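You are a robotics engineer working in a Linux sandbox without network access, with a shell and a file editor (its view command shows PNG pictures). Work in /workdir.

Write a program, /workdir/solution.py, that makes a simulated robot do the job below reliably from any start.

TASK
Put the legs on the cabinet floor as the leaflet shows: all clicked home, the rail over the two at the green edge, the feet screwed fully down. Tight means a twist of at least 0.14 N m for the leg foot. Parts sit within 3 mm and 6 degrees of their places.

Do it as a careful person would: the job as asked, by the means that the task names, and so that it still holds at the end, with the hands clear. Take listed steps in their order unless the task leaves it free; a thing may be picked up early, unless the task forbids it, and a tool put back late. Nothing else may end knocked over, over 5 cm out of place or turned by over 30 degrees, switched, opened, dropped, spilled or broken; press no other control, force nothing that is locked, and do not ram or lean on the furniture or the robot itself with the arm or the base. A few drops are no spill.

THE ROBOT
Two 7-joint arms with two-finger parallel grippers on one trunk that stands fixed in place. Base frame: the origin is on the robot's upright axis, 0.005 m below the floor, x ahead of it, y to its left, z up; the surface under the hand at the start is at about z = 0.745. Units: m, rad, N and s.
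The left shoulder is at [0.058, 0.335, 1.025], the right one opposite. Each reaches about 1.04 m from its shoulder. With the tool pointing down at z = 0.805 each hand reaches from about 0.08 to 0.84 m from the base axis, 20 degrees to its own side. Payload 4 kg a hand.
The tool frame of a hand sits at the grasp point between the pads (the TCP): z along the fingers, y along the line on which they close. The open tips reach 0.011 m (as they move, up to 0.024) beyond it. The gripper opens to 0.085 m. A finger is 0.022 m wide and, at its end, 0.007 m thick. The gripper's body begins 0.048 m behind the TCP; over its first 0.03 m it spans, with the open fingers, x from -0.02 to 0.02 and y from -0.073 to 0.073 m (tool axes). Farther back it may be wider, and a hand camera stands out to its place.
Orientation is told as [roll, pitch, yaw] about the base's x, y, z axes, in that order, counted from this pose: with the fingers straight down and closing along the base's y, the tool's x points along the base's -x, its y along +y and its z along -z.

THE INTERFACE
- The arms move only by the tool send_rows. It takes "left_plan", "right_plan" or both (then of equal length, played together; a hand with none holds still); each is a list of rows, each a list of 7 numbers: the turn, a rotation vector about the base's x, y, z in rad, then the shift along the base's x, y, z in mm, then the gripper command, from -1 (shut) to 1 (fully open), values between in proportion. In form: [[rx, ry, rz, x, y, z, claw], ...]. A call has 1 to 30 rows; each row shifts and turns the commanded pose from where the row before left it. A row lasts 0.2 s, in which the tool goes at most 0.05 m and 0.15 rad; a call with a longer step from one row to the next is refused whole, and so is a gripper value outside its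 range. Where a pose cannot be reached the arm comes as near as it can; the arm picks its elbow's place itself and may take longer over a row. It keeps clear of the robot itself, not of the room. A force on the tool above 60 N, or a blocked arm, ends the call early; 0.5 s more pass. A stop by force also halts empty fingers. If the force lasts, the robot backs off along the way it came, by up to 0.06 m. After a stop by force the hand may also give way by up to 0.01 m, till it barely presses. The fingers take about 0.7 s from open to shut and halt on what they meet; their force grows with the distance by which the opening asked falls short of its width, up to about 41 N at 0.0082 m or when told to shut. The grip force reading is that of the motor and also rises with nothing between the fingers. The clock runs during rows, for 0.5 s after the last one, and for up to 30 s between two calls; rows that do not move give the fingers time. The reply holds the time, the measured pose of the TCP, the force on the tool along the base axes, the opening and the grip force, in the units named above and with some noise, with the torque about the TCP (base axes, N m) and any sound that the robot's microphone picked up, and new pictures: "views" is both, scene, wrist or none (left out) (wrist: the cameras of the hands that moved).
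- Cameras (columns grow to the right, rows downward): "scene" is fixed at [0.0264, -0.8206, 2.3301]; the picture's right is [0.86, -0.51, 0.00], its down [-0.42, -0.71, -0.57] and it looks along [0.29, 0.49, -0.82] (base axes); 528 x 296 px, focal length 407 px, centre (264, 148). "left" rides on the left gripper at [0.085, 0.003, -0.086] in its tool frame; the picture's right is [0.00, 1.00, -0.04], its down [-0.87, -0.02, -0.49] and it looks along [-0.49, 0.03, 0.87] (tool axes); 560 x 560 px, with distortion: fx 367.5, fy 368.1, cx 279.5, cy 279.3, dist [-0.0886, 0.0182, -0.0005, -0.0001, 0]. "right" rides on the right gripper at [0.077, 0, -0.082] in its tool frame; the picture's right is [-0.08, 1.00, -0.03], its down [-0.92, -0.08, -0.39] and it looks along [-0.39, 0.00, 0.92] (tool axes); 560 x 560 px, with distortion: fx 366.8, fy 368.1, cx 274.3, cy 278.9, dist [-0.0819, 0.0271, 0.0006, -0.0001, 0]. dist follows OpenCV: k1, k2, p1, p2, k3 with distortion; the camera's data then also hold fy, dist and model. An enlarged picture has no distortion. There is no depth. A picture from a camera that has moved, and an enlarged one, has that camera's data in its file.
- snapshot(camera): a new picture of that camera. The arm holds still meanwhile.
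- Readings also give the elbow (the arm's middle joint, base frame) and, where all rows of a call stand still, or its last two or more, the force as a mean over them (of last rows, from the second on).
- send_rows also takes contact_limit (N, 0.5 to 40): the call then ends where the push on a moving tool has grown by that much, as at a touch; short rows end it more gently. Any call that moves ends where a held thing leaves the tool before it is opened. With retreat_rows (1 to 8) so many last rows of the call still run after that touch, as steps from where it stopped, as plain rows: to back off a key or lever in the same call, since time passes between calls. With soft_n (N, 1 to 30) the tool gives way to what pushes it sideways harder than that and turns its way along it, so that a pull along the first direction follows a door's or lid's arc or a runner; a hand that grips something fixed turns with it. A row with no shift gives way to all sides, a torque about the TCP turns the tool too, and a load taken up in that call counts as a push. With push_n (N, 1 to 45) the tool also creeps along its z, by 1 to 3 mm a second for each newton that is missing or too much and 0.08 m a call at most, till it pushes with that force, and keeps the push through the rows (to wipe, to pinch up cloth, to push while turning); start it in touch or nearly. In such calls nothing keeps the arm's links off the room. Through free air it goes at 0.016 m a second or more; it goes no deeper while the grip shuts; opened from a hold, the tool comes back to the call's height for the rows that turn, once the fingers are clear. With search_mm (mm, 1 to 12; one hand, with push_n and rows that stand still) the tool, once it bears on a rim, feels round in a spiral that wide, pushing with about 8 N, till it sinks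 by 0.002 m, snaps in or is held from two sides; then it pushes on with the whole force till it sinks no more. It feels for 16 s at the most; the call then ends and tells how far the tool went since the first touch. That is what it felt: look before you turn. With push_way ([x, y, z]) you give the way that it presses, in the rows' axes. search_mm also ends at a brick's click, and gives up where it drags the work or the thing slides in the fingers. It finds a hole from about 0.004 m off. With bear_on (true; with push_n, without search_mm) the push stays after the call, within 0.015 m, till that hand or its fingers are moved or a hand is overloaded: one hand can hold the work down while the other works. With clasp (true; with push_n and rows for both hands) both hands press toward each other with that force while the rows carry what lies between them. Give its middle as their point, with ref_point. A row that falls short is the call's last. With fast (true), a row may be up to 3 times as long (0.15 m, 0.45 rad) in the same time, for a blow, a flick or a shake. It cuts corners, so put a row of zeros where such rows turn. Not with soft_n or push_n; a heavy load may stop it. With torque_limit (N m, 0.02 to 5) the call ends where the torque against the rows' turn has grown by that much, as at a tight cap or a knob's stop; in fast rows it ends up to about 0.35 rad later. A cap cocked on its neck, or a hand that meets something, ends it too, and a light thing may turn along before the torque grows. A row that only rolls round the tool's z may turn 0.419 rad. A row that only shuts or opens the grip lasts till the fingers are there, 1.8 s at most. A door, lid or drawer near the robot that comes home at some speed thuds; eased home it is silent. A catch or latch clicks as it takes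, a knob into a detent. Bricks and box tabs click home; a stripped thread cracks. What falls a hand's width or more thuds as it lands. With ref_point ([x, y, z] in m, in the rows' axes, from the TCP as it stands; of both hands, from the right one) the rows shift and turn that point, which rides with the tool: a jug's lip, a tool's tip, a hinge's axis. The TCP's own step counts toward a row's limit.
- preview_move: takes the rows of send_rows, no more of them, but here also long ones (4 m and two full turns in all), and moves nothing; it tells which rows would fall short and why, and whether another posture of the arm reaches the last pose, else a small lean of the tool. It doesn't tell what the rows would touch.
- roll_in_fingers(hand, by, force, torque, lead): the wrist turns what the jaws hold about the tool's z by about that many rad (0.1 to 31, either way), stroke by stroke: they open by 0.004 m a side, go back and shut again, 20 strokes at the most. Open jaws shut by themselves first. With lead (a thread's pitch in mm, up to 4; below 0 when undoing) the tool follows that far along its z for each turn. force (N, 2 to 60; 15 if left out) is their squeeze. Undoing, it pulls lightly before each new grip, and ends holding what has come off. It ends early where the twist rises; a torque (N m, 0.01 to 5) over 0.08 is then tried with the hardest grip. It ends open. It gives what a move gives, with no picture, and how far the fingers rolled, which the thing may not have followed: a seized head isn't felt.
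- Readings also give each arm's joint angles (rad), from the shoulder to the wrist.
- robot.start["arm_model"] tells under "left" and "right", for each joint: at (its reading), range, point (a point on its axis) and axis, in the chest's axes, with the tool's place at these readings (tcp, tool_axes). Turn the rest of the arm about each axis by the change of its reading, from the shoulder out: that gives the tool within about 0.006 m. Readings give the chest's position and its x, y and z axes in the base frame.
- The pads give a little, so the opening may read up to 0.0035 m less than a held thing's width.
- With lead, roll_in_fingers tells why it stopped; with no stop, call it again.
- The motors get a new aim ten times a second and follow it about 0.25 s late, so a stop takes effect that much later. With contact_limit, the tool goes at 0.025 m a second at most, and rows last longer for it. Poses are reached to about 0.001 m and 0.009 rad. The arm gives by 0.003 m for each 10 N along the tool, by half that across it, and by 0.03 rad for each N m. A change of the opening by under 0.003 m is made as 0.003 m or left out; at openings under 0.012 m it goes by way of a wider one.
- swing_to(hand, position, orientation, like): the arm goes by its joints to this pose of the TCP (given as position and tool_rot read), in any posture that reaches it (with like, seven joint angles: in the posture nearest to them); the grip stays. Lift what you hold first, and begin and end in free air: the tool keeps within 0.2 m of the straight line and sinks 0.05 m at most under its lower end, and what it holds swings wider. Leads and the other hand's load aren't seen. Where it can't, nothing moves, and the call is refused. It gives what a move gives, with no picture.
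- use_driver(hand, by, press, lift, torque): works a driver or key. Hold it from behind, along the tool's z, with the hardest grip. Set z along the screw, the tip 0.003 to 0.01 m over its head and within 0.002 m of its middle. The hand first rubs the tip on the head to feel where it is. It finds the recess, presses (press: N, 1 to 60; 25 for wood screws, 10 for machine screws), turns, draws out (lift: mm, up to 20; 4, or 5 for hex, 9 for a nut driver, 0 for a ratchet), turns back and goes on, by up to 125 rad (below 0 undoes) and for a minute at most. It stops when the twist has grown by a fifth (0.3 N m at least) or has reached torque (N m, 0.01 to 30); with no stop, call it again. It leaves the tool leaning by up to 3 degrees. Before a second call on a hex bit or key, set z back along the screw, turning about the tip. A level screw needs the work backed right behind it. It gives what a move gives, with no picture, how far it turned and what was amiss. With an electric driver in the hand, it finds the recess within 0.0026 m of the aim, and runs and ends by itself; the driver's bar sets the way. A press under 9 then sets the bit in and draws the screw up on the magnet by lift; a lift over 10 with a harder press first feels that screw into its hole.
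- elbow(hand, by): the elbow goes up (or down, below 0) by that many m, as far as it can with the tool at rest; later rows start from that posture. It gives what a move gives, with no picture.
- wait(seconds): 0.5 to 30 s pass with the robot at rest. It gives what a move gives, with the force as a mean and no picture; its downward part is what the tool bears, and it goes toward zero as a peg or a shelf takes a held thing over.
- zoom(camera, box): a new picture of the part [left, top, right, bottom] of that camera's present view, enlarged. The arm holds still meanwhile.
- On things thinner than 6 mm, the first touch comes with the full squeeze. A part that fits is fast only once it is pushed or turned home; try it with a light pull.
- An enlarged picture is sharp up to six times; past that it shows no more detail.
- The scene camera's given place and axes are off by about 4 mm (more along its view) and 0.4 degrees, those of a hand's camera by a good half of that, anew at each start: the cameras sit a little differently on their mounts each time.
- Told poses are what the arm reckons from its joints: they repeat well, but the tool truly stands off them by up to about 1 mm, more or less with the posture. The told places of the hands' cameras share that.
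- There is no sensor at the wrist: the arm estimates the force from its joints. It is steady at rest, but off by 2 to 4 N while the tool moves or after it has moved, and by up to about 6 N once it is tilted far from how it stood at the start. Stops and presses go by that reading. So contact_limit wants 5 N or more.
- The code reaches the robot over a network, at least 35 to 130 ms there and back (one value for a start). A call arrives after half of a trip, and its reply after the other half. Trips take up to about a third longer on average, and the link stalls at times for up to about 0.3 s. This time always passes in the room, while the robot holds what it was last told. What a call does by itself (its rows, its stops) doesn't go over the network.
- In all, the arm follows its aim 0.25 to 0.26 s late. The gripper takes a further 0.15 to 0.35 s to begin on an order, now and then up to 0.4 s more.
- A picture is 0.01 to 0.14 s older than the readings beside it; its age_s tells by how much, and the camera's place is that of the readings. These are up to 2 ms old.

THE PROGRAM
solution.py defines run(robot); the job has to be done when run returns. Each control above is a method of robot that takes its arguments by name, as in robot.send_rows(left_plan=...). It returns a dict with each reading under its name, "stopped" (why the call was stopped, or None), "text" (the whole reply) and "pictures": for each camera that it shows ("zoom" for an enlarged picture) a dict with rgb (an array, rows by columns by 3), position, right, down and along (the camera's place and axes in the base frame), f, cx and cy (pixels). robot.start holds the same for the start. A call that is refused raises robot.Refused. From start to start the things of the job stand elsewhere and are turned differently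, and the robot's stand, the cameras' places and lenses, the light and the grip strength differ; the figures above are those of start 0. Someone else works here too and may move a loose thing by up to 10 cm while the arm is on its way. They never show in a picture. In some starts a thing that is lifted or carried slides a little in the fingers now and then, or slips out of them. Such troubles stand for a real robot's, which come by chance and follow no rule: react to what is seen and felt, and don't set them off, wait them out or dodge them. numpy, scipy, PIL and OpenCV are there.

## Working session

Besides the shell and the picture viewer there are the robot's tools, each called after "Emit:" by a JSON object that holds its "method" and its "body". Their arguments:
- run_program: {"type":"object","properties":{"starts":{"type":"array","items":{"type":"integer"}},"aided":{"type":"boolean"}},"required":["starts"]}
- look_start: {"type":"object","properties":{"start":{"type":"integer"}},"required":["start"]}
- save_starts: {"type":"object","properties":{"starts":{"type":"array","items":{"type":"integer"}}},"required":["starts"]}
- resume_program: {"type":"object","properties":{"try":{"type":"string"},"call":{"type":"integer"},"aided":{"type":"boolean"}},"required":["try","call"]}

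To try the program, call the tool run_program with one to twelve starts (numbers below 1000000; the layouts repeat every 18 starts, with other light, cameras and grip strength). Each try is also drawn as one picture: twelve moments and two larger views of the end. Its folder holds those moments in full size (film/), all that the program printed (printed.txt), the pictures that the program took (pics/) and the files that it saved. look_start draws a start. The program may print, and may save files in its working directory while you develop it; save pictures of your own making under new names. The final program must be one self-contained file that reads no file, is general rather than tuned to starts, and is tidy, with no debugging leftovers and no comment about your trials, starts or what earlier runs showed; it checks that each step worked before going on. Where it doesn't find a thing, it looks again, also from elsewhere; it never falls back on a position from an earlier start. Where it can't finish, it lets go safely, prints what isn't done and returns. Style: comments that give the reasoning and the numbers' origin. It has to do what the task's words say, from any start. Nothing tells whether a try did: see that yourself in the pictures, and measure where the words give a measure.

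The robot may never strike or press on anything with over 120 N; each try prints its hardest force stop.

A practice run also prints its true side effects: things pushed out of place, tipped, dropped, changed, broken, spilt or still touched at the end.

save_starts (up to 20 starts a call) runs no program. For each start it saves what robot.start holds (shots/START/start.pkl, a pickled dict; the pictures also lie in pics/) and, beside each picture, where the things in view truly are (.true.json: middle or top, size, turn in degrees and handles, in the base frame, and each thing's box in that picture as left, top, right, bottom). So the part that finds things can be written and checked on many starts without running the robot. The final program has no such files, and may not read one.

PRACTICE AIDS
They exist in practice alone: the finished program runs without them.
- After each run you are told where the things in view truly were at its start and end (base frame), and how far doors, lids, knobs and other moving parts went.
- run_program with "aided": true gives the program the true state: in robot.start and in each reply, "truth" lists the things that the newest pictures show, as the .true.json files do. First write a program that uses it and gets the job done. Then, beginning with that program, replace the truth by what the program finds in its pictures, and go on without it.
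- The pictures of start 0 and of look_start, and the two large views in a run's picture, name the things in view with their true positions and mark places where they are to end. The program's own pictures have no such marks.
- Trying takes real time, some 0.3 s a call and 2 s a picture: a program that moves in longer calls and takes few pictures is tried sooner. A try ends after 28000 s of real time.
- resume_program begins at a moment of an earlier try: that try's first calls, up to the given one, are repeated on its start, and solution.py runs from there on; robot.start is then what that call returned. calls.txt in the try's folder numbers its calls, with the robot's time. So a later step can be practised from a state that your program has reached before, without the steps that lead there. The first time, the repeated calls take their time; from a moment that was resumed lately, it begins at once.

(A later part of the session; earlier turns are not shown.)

```bash
cd /workdir && wc -l src/*.py && cat src/00_head.py src/10_shapes.py
```

```text
  106 src/00_head.py
  159 src/10_shapes.py
  315 src/20_vision.py
  202 src/30_motion.py
  274 src/40_bench.py
  233 src/50_plan.py
  372 src/60_job.py
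   49 src/90_debug.py
 1710 total
"""Put four legs on a cabinet floor: holders, legs, plinth rail, feet.

The order is the leaflet's. The panel's sixteen holes calibrate both hand
cameras and give the size of the kit; all parts are then found by fitting
their known outlines to hand camera pictures. Each part is looked at before
it is taken, again in the fingers, and is checked when it is in place. After
a mishap the table is surveyed anew and the step is done again.

Poses are 4 x 4 matrices in the base frame. Units: m, rad, N.
"""
import copy
import itertools
from collections import namedtuple

import cv2
import numpy as np
from numpy.linalg import inv, norm
from scipy.optimize import least_squares
from scipy.spatial.transform import Rotation

MM = 0.001
DEG = np.pi / 180
UP = np.array([0.0, 0.0, 1.0])
DOWNWARD = np.diag([-1.0, 1.0, -1.0, 1.0])  # the tool at roll = pitch = yaw = 0


class Mishap(Exception):
    """A step did not go as planned; the caller looks again and retries."""


# ------------------------------------------------------------------ poses

def frame(position=(0, 0, 0), rotvec=(0, 0, 0)):
    pose = np.eye(4)
    pose[:3, :3] = cv2.Rodrigues(np.asarray(rotvec, float))[0]
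    pose[:3, 3] = position
    return pose


def spin(angle):
    return frame(rotvec=UP * angle)


def pitch(angle):
    return frame(rotvec=(0, angle, 0))


def rise(height):
    return frame(UP * height)


def apply(pose, points):
    return np.asarray(points) @ pose[:3, :3].T + pose[:3, 3]


def about(point, rotvec):
    """The motion that turns about a point."""
    return frame(point, rotvec) @ frame(-np.asarray(point))


def rotvec_of(pose):
    return Rotation.from_matrix(pose[:3, :3]).as_rotvec()


def unit(vectors):
    return vectors / (norm(vectors, axis=-1, keepdims=True) + 1e-12)


def dot(a, b):
    return (a * b).sum(-1)


def angle_between(a, b):
    return np.arccos(np.clip(dot(a, b), -1, 1))


def shortest_turn(a, b):
    """The rotation vector that takes direction a to direction b."""
    return unit(np.cross(a, b)) * angle_between(a, b)


def wrap(angle):
    return (angle + np.pi) % (2 * np.pi) - np.pi


def apart(a, b):
    return norm(a[:3, 3] - b[:3, 3])


def ramp(values, zero, one):
    return np.clip((values - zero) / (one - zero), 0, 1)


def turns(step, whole=360):
    """Angles round the circle, step and whole in degrees."""
    return np.arange(0, whole, step) * DEG


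def level_grid(half_x, half_y, step):
    """Level offsets on a grid, as an array of rows x columns x 3."""
    xs, ys = (np.arange(-round(half / step), round(half / step) + 1) * step
              for half in (half_x, half_y))
    x, y = np.meshgrid(xs, ys, indexing="ij")
    return np.stack([x, y, 0 * x], axis=-1)


# ----------------------------------------------------------------- shapes
# The kit's measures are in mm for a panel of the size on its label, 368 x 284,
# and come from close-up pictures. All parts of a kit share one scale factor.
# A part's z is its axis, from its lowest point, as it stands when mounted.
# The panel's origin is the middle of its top; y points away from the green edge.

PANEL_HALF, PANEL_THICKNESS, MAT_THICKNESS = (184, 142), 16, 3
SITES = [(-125, -90), (125, -90), (-125, 90), (125, 90)]  # green edge first
PEGS = [(-26, -20), (26, -20), (-26, 20), (26, 20)]
HOLES = np.array([(x + dx, y + dy, 0) for x, y in SITES for dx, dy in PEGS]) * MM
# Height of each part's origin over the panel when it is home: the pegs are 9
# long, the socket's floor 5 thick, the leg's collar at 62, its shoulder at 86.
SEAT = {"holder": -9, "leg": 5, "rail": 5 + 62, "foot": 5 + 86}
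# How far over its seat a part first meets what it goes into or onto.
ENTRY = {"holder": 9, "leg": 20, "rail": 105 - 62, "foot": 105 - 86}
THREAD_PITCH = 2.5


class Piece:
    """A convex piece: its vertices, and a box or cylinder round them."""

    def __init__(self, vertices, is_round=False):
        self.vertices, self.is_round = np.asarray(vertices, float), is_round
        low, high = self.vertices.min(0), self.vertices.max(0)
        self.middle, self.half = (low + high) / 2, (high - low) / 2

    def distance(self, points):
        offset = points - self.middle
        out = np.abs(offset) - self.half
        if self.is_round:
            radial = np.hypot(offset[:, 0], offset[:, 1]) - self.half[0]
            out = np.column_stack([radial, out[:, 2]])
        return norm(np.maximum(out, 0), axis=1) + np.minimum(out.max(1), 0)


# solids: what it is made of; dark: those that show as one dark silhouette;
# faces: flat outlines that show from above (from its +z) whatever lies behind.
Shape = namedtuple("Shape", "solids dark faces")


def make_shapes(scale):
    def box(half_x, half_y, low, high):
        corners = itertools.product((-half_x, half_x), (-half_y, half_y), {low, high})
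        return Piece(np.array(list(corners)) * scale * MM)

    def lathe(*profile, at=(0, 0), sides=40):
        angles = np.arange(sides) * 2 * np.pi / sides
        points = [(at[0] + r * np.cos(a), at[1] + r * np.sin(a), z)
                  for r, z in profile for a in angles]
        return Piece(np.array(points) * scale * MM, is_round=True)

    # The plate's edges are rounded, so it shows a little under 70 x 56 x 5.
    holder = [box(34.8, 27.8, 10.3, 13.2), lathe((21.7, 14), (21.7, 34))]
    holder += [lathe((2, 0), (3.5, 2), (3.5, 10), at=peg, sides=10) for peg in PEGS]
    stem = [lathe((15, 0), (16.5, 1.5), (16.5, 60)), lathe((16.5, 54), (21, 59), (21, 62))]
    neck = lathe((16.5, 62), (16.5, 82), (13, 86))
    thread = lathe((11, 86), (11, 101), (7, 105))
    leg = stem + [neck, thread]
    leg_top = [lathe((16.5, 71), (16.5, 82), (13, 86)), thread]  # over the rail
    foot = [lathe((16.5, 0), (16.5, 22)), lathe((27.8, 23), (27.8, 34))]
    rail_holes = [lathe((18, 9), at=(x, 0)) for x in (-125, 125)]
    return {
        "holder": Shape(holder, holder, [lathe((21.7, 34)), lathe((18.7, 34))]),
        "leg": Shape(leg, leg, []),
        "leg top": Shape(leg_top, leg_top, []),
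        "foot": Shape(foot, foot, []),
        "rail": Shape([box(160, 26, 0, 9), box(75, 7, 9, 21)], [],
                      [box(159.5, 25.8, 9, 9)] + rail_holes),
        "panel": Shape([box(*PANEL_HALF, -PANEL_THICKNESS, 0)], [], [box(*PANEL_HALF, 0, 0)]),
        "panel top": Shape([box(PANEL_HALF[0] - 5, PANEL_HALF[1] - 5, 0, 0)], [], []),
        "holes": Shape([], [], [lathe((3.5, 0), at=peg, sides=16) for peg in PEGS]),
    }


def leaflet_shape(scale):
    """An A3 sheet, y up its face from the lower edge, with the stand behind it."""
    corners = np.array(list(itertools.product((-0.21, 0.21), (0, 0.305), (0, -0.17)))) * scale
    return Shape([Piece(corners)], [], [Piece(corners[::2])])


class Thing:
    def __init__(self, kind, shape, pose):
        self.kind, self.shape, self.pose = kind, shape, pose

    def at(self, pose):
        return Thing(self.kind, self.shape, pose)

    def vertices(self):
        return apply(self.pose, np.vstack([p.vertices for p in self.shape.solids]))

    def middle(self):
        own = np.vstack([p.vertices for p in self.shape.solids])
        return apply(self.pose, (own.min(0) + own.max(0)) / 2)

    def balls(self):
        """Points (x, y, z, 0) in its own axes, 2 cm apart at most, that stand for it."""
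        spans = [[np.linspace(m - h, m + h, int(h / 0.01) + 2) for m, h in zip(p.middle, p.half)]
                 for p in self.shape.solids]
        return np.array([point for span in spans for point in itertools.product(*span, [0])])

    def lowest(self):
        return self.vertices()[:, 2].min()

    def set_on(self, spot):
        """The thing, shifted so that it rests with its middle over this spot."""
        return self.at(frame(spot - np.append(self.middle()[:2], self.lowest())) @ self.pose)

    def tilt(self):
        return angle_between(self.pose[:3, 2], UP)

    def distance(self, points):
        own = (points.reshape(-1, 3) - self.pose[:3, 3]) @ self.pose[:3, :3]
        result = Piece(np.vstack([p.vertices for p in self.shape.solids])).distance(own)
        near = result < 0.05  # farther off, the box round it all is exact enough
        if near.any():
            result[near] = np.min([piece.distance(own[near]) for piece in self.shape.solids], axis=0)
        return result.reshape(points.shape[:-1])


# The gripper, in tool axes.
FULL_GAP, PAD_HALF = 0.085, 0.011


def tip_reach(gap):
    """How far the tips stand beyond the TCP. The fingers swing on links of
    57 mm, which gives the data sheet's 11 mm when open and 24 mm at most."""
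    return 0.024 - 0.057 + np.sqrt(0.057 ** 2 - (gap / 2 - 0.0063) ** 2)


def gripper_hulls(gap):
    """Convex vertex sets that cover the gripper in its own camera's picture."""
    y, z = gap / 2, tip_reach(gap)
    finger = [(PAD_HALF, y, z), (PAD_HALF, y + 0.007, z), (0.008, y + 0.014, z - 0.012),
              (PAD_HALF, y, z - 0.04), (PAD_HALF, y + 0.018, z - 0.04)]
    links = [(0.018, y - 0.002, z - 0.042), (0.018, y + 0.034, z - 0.042),
             (0.018, 0.073, -0.09), (0.018, 0.004, -0.09)]
    palm = [(0.02, 0, -0.048), (0.02, 0.04, -0.048), (0.035, 0, -0.08), (0.035, 0.04, -0.08)]
    return [np.vstack([np.array(hull) * (flip, side, 1) for flip in (-1, 1)])
            for hull in (finger, links, palm) for side in (-1, 1)]


def gripper_balls(gap, width=None):
    """Balls (x, y, z, radius) that cover the hand as it shuts from gap to width."""
    y, z = gap / 2, tip_reach(gap if width is None else width)
    half = [(x, y + 0.0035, z - back, 0.004) for x in (-0.0075, 0, 0.0075)
            for back in (0.0035, 0.011)]
    half += [(x, y + r, z - back, r) for x in (-0.004, 0.004)
             for back, r in ((0.02, 0.008), (0.031, 0.009), (0.043, 0.011))]
    half += [(0, y + 0.018, z - 0.06, 0.019), (0, y, z - 0.063, 0.021),
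             (0, 0.055, -0.065, 0.02), (0, 0.052, -0.088, 0.022),
             (0.068, 0.032, -0.143, 0.028)]  # the last: the wrist's sensor bar
    balls = [(x, side * y, z, r) for x, y, z, r in half for side in (-1, 1)]
    balls += [(0.088, 0, -0.098, 0.03), (0.06, 0, -0.11, 0.018),  # camera and bracket
              (-0.046, 0, -0.09, 0.027), (-0.046, 0, -0.112, 0.027)]  # cable box
    balls += [(0, 0, -0.095, 0.044)]
    balls += [(0, 0, -back, 0.054) for back in np.arange(0.14, 0.33, 0.035)]  # wrist
    return np.array(balls)
```

```bash
cd /workdir && cat src/20_vision.py
```

```text
# ----------------------------------------------------------------- vision

def sample(image, pixels):
    """Image values at an array of pixel places (a x b x 2), 0 outside."""
    return cv2.remap(image, pixels.astype(np.float32), None, cv2.INTER_LINEAR)


class View:
    """One picture of a hand's camera, with the hand's state at that time."""

    def __init__(self, picture, hand_name, tool, gap, correction):
        self.hand_name, self.tool, self.gap = hand_name, tool, gap
        self.rgb = np.asarray(picture["rgb"], np.uint8)
        self.told = frame(picture["position"])
        self.told[:3, :3] = np.column_stack([picture[k] for k in ("right", "down", "along")])
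        self.focal = np.array([picture["f"], picture.get("fy", picture["f"])])
        self.centre = np.array([picture["cx"], picture["cy"]])
        self.dist = np.array(picture.get("dist", np.zeros(5)), float)
        self.tones = {}
        self.correct(correction)

    def correct(self, correction):
        """Set the camera's true pose, and mask what the gripper hides."""
        self.pose = self.told @ correction
        self.eye = self.pose[:3, 3]
        clear = np.pad(np.ones(np.array(self.rgb.shape[:2]) - 2, np.uint8), 1)
        for hull in gripper_hulls(self.gap):
            pixels = self.project(apply(self.tool, hull)).astype(np.int32)
            cv2.fillConvexPoly(clear, cv2.convexHull(pixels), 0)
        self.clear = cv2.erode(clear, np.ones((7, 7), np.uint8))

    def project(self, points, pose=None):
        pose = self.pose if pose is None else pose
        local = (points - pose[:3, 3]) @ pose[:3, :3]
        depth = np.maximum(local[..., 2], 0.005)
        x, y = local[..., 0] / depth, local[..., 1] / depth
        k1, k2, p1, p2, k3 = self.dist
        r = np.minimum(x * x + y * y, 2.5)  # the polynomial holds only in the picture
        gain = 1 + r * (k1 + r * (k2 + r * k3))
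        bent = [x * gain + 2 * p1 * x * y + p2 * (r + 2 * x * x),
                y * gain + 2 * p2 * x * y + p1 * (r + 2 * y * y)]
        return np.stack(bent, axis=-1) * self.focal + self.centre

    def on_plane(self, pixels, height):
        """Where the rays through these pixels meet a level plane."""
        bent = ((pixels - self.centre) / self.focal).reshape(-1, 1, 2)
        flat = cv2.undistortPoints(bent, np.eye(3), self.dist)[:, 0]
        rays = np.column_stack([flat, np.ones(len(flat))]) @ self.pose[:3, :3].T
        return self.eye + rays * (height - self.eye[2]) / np.minimum(rays[:, 2:], -0.05)

    def shows(self, points):
        return sample(self.clear, self.project(points)[None])[0] > 0

    def colour(self, points):
        """The median colour at those of the points that show."""
        pixels = self.project(points[self.shows(points)])
        return np.median(sample(self.rgb, pixels[None])[0] if len(pixels) else self.rgb[0], axis=0)

    def cover(self, things):
        """The mask of the pixels that these things take up, and two more all round."""
        mask = np.zeros_like(self.clear)
        for thing in things:
            for piece in thing.shape.solids:
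                rim, _ = Cone(self, thing, piece).points(5 * MM)
                cv2.fillPoly(mask, [self.project(rim).astype(np.int32)], 1)
        return cv2.dilate(mask, np.ones((5, 5), np.uint8)) > 0

    def without(self, things):
        other = copy.copy(self)
        other.clear = self.clear * ~self.cover(things)
        return other

    def sort_tones(self, wood, grey, hidden):
        """Make maps of what is "dark" plastic and of what is "pale", each with a
        mask that leaves out the gripper and the hidden pixels.

        The wood's colour in this very picture cancels exposure and colour cast.
        Grey things are bluer than the wood by the measure grey; shadows are not."""
        ratio = (cv2.GaussianBlur(self.rgb.astype(np.float32), (0, 0), 0.8) + 3) / (wood + 3)
        red, greyness = ratio[..., 0], np.log(ratio[..., 2] / ratio[..., 0]) / grey
        dark = np.maximum(ramp(red, 0.5, 0.33), ramp(red, 0.9, 0.75) * ramp(greyness, 0.35, 0.7))
        burnt_out = ramp(self.rgb[..., 2].astype(float), 235, 250)
        pale = np.maximum(ramp(red, 0.5, 0.7) * ramp(greyness, 0.3, 0.55), burnt_out)
        self.tones = {name: (np.dstack([tone, self.clear * ~hidden]) * 255).astype(np.uint8)
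                      for name, tone in (("dark", dark), ("pale", pale))}


class Cone:
    """The rays from a camera that graze a convex piece."""

    def __init__(self, view, thing, piece):
        vertices = apply(thing.pose, piece.vertices)
        local = (vertices - view.eye) @ view.pose[:3, :3]
        flat = (local[:, :2] / np.maximum(local[:, 2:], 0.005)).astype(np.float32)
        self.eye = view.eye
        self.corners = vertices[cv2.convexHull(flat, returnPoints=False)[:, 0]]
        self.sides = np.roll(self.corners, -1, axis=0) - self.corners
        self.normals = unit(np.cross(self.sides, self.corners - self.eye))

    def points(self, spacing):
        """Evenly spaced points of the outline, and their outward normals."""
        lengths = norm(np.cross(self.sides, unit(self.corners - self.eye)), axis=1) + 1e-9
        ends = np.cumsum(lengths)
        count = max(3, int(ends[-1] / spacing))
        along = (np.arange(count) + 0.5) * ends[-1] / count
        i = np.searchsorted(ends, along)
        share = 1 - (ends[i] - along) / lengths[i]
        return self.corners[i] + self.sides[i] * share[:, None], self.normals[i]

    def holds(self, points, margin):
        return ((points - self.eye) @ self.normals.T).max(1) < margin


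def outline(view, layers, spacing, most_faces=None):
    """The edges that things should show: points, outward normals, and whether
    the inside is dark. layers holds lists of things, the nearest list first.
    The dark pieces of a layer merge into one silhouette."""
    found, nearer = [(np.zeros((0, 3)), np.zeros((0, 3)), np.zeros(0, bool))], []
    for things in layers:
        dark = [Cone(view, t, p) for t in things for p in t.shape.dark]
        faces = [Cone(view, t, p) for t in things for p in t.shape.faces[:most_faces]
                 if unit(view.eye - t.pose[:3, 3]) @ t.pose[:3, 2] > 0.3]
        for cone in dark + faces:
            points, normals = cone.points(spacing)
            is_dark = cone in dark
            keep = np.ones(len(points), bool)
            for other in nearer:
                keep &= ~other.holds(points, 1.5 * MM)
            for other in dark if is_dark else []:
                if other is not cone:
                    keep &= ~other.holds(points + normals * 0.5 * MM, 0)
            found.append((points[keep], normals[keep], np.full(keep.sum(), is_dark)))
        if things is not layers[-1]:
            nearer += [Cone(view, t, p) for t in things for p in t.shape.solids]
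    return [np.concatenate(column) for column in zip(*found)]


def find_edges(view, layers, reach):
    """Search across each expected edge, up to reach either way. Returns the
    points, normals, offsets found (nan for none) and the size of a pixel there."""
    points, normals, dark = outline(view, layers, 2 * MM)
    if len(points):
        shown = view.shows(points + normals * MM) & view.shows(points - normals * MM)
        points, normals, dark = points[shown], normals[shown], dark[shown]
    if not len(points):
        return points, normals, np.zeros(0), np.zeros(0)
    pixel = (points - view.eye) @ view.pose[:3, 2] / view.focal[0]
    span = max(reach / np.median(pixel), 2.5)
    steps = np.arange(-int(2 * span) - 3, int(2 * span) + 4) / 2
    offsets = pixel[:, None] * steps
    places = view.project(points[:, None] + normals[:, None] * offsets[..., None])
    # The root evens out the grain, and weighs edges in shade like those in light.
    values = sample(cv2.GaussianBlur(np.sqrt(view.rgb, dtype=np.float32), (0, 0), 0.8), places)
    change = values[:, 4:] - values[:, :-4]
    strength = norm(change, axis=2) * sample(view.clear, places)[:, 2:-2]
    strength[dark[:, None] & (change[..., 0] < 0)] *= 0.3  # seldom is the ground darker
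    before, here, after = strength[:, :-2], strength[:, 1:-1], strength[:, 2:]
    peaks = (here >= before) & (here > after) & (here > 0.45)  # well over the grain
    merit = peaks * np.sqrt(here) * np.exp(-0.5 * (steps[3:-3] / span) ** 2)
    best = np.arange(len(points)), merit.argmax(1)
    bend = np.minimum(before[best] - 2 * here[best] + after[best], -1e-6)
    found = (steps[3:-3][best[1]] + 0.25 * (before[best] - after[best]) / bend) * pixel
    return points, normals, np.where(merit[best] > 0, found, np.nan), pixel


def fit_edges(views, layers, axes, spread, reach):
    """Move things as one body till their edges lie on those in the pictures.

    spread: how far they may be off along and about the axes of the pose axes.
    Returns the motion, and the share of the expected edges that was found."""
    spread, state, motion, share = np.asarray(spread, float), np.zeros(6), np.eye(4), 0.0
    for shrink in (1, 0.7, 0.5, 0.3, 0.2, 0.1, 0.05):
        moved = [[t.at(motion @ t.pose) for t in things] for things in layers]
        edges = [find_edges(view, moved, reach * shrink) for view in views]
        points, normals, offsets, pixel = (np.concatenate(c) for c in zip(*edges))
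        seen = ~np.isnan(offsets)
        if seen.sum() < 15:
            return motion, 0.0
        points, normals, offsets, pixel = points[seen], normals[seen], offsets[seen], pixel[seen]
        local, normals = apply(inv(axes), points) - state[:3], normals @ axes[:3, :3]
        slopes = np.hstack([normals, np.cross(local, normals)]) * spread
        tolerance = np.maximum(np.maximum(pixel, 0.5 * MM), reach * shrink / 2)
        step = np.zeros(6)
        for _ in range(5):
            # Neighbouring points share their errors, so each counts as good to 1 mm.
            weights = 1 / (1 + ((offsets - slopes @ step) / tolerance) ** 2) ** 2 / MM ** 2
            step = np.linalg.solve((slopes.T * weights) @ slopes + np.eye(6),
                                   (slopes.T * weights) @ offsets - state / (spread + 1e-12))
        state += step * spread
        motion = axes @ frame(state[:3], state[3:]) @ inv(axes)
        share = (np.abs(offsets - slopes @ step) < 1.5 * tolerance).sum() / len(seen)
    return motion, share


def chart(views, grid, tone):
    """The mean tone at each point of a grid; one view alone counts for less."""
    tones, masks = np.moveaxis([sample(v.tones[tone], v.project(grid)) / 255 for v in views], -1, 0)
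    return (tones * masks).sum(0) / np.maximum(masks.sum(0), 1.5)


def match_outline(views, candidates, band, shifts=np.zeros((1, 3))):
    """For each candidate, the shift at which its tone lies a band's width inside
    its outline and not outside. Returns (score up to 1, the shifted thing) for
    each, the best first."""
    ranked = []
    for thing in candidates:
        tone = "dark" if thing.shape.dark else "pale"
        total, count, most = np.zeros(len(shifts)), np.zeros(len(shifts)), 1
        for view in views:
            points, normals, _ = outline(view, [[thing]], 1.5 * band, int(tone == "pale"))
            if not len(points):
                continue
            inside, outside = (
                sample(view.tones[tone], view.project(points + normals * d + shifts[:, None]))
                for d in (-band, band))
            known = np.minimum(inside[..., 1], outside[..., 1]) / 255
            total += (known * (inside[..., 0].astype(float) - outside[..., 0])).sum(1) / 255
            count += known.sum(1)
            most = max(most, len(points))
        scores = total / np.maximum(count, 0.8 * most)  # a scrap of outline proves little
        best = scores.argmax()
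        ranked.append((scores[best], thing.at(frame(shifts[best]) @ thing.pose)))
    return sorted(ranked, key=lambda entry: -entry[0])


def dark_spots(view):
    """The middles (pixels) of small, compact, dark spots on a pale ground."""
    grey = cv2.GaussianBlur(view.rgb.mean(2, dtype=np.float32), (0, 0), 0.7)
    ground = cv2.morphologyEx(grey, cv2.MORPH_CLOSE, np.ones((21, 21), np.uint8))
    depth = 1 - grey / np.maximum(ground, 1)
    count, labels, stats, _ = cv2.connectedComponentsWithStats((depth > 0.33).astype(np.uint8))
    spots = []
    for i in range(1, count):
        x, y, width, height, area = stats[i]
        if not (6 <= area <= 300 and area > 0.5 * width * height and min(x, y) > 2):
            continue
        window = np.s_[y - 2:y + height + 2, x - 2:x + width + 2]
        if view.clear[window].all() and ground[window].min() > 70:
            near = cv2.dilate((labels[window] == i).astype(np.uint8), np.ones((3, 3), np.uint8))
            # Clipped, so that the shading inside a hole does not pull its middle aside.
            m = cv2.moments(np.clip((depth[window] - 0.15) / 0.35, 0, 1) * near)
            spots.append((x - 2 + m["m10"] / m["m00"], y - 2 + m["m01"] / m["m00"]))
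    return np.array(spots).reshape(-1, 2)


def match_hole_pattern(view, height):
    """The panel's pose (up to a half turn) and scale from one picture, or None.

    Each pair of spots is tried as two neighbouring holes. Places in the plane
    are complex numbers here, so that one factor both turns and scales."""
    pixels = dark_spots(view)
    if len(pixels) < 11:
        return None
    spots = view.on_plane(pixels, height)[:, :2] @ (1, 1j)
    holes = HOLES[:, :2] @ (1, 1j)
    best, most = None, 10  # more than two sites' worth of holes
    for a, b in itertools.combinations(spots, 2):
        first_guess = (b - a) / (holes[1] - holes[0])
        if not 0.8 < abs(first_guess) < 1.2:
            continue
        for hole in holes[::2]:
            factor, origin = first_guess, a - first_guess * hole
            for tolerance in (10 * MM, 4 * MM):
                gaps = np.abs(spots[:, None] - (origin + factor * holes))
                hit = gaps.min(0) < tolerance
                if hit.sum() < 7:
                    break
                factor, origin = np.polyfit(holes[hit], spots[gaps.argmin(0)[hit]], 1)
            if hit.sum() > most:
                most = hit.sum()
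                best = frame((origin.real, origin.imag, height), UP * np.angle(factor)), abs(factor)
    return best


def calibrate(views, panel, scale, height_doubt):
    """Adjust the panel's pose, the kit's scale and both cameras' seats to the
    holes seen in all views. Returns the pose, the scale and {hand: correction}."""
    names = sorted({view.hand_name for view in views})
    spots = [dark_spots(view) for view in views]
    # From the robot's data: a camera sits some 3 mm and 0.25 degrees off, and
    # the tool stands up to 1 mm off its told place, anew in each posture.
    spread = np.concatenate([[1, 1, height_doubt, 1, 1],
                             np.tile([3 * MM] * 3 + [0.25 * DEG] * 3, len(names)),
                             np.full(3 * len(views), 0.4 * MM)])

    def unpack(state):
        seats = state[5:5 + 6 * len(names)].reshape(-1, 2, 3)
        return (panel @ frame(state[:3], UP * state[3]), scale + state[4],
                {name: frame(*seat) for name, seat in zip(names, seats)})

    def expected(state):
        pose, size, seats = unpack(state)
        slips = state[5 + 6 * len(names):].reshape(-1, 3)
        return [view.project(apply(pose, HOLES * size) + slip, view.told @ seats[view.hand_name])
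                for view, slip in zip(views, slips)]

    def misfit(state, pairs):
        errors = [(at[hit] - seen).ravel() for at, (hit, seen) in zip(expected(state), pairs)]
        return np.concatenate([np.concatenate(errors) / 0.3, state / spread])  # 0.3 px a hole

    state = np.zeros(len(spread))
    for tolerance in (18, 6, 1.5):  # px; the first is half the way to the next hole
        pairs = []
        for at, seen in zip(expected(state), spots):
            seen = np.vstack([seen, (1e6, 1e6)])
            gaps = norm(seen[:, None] - at, axis=2)
            hit = gaps.min(0) < tolerance
            pairs.append((hit, seen[gaps.argmin(0)[hit]]))
        state = least_squares(misfit, state, args=(pairs,), loss="soft_l1", f_scale=2,
                              x_scale=MM).x
    if sum(hit.sum() for hit, _ in pairs) < 6 * len(views):
        raise Mishap("the panel's holes do not agree between the pictures")
    return unpack(state)
```

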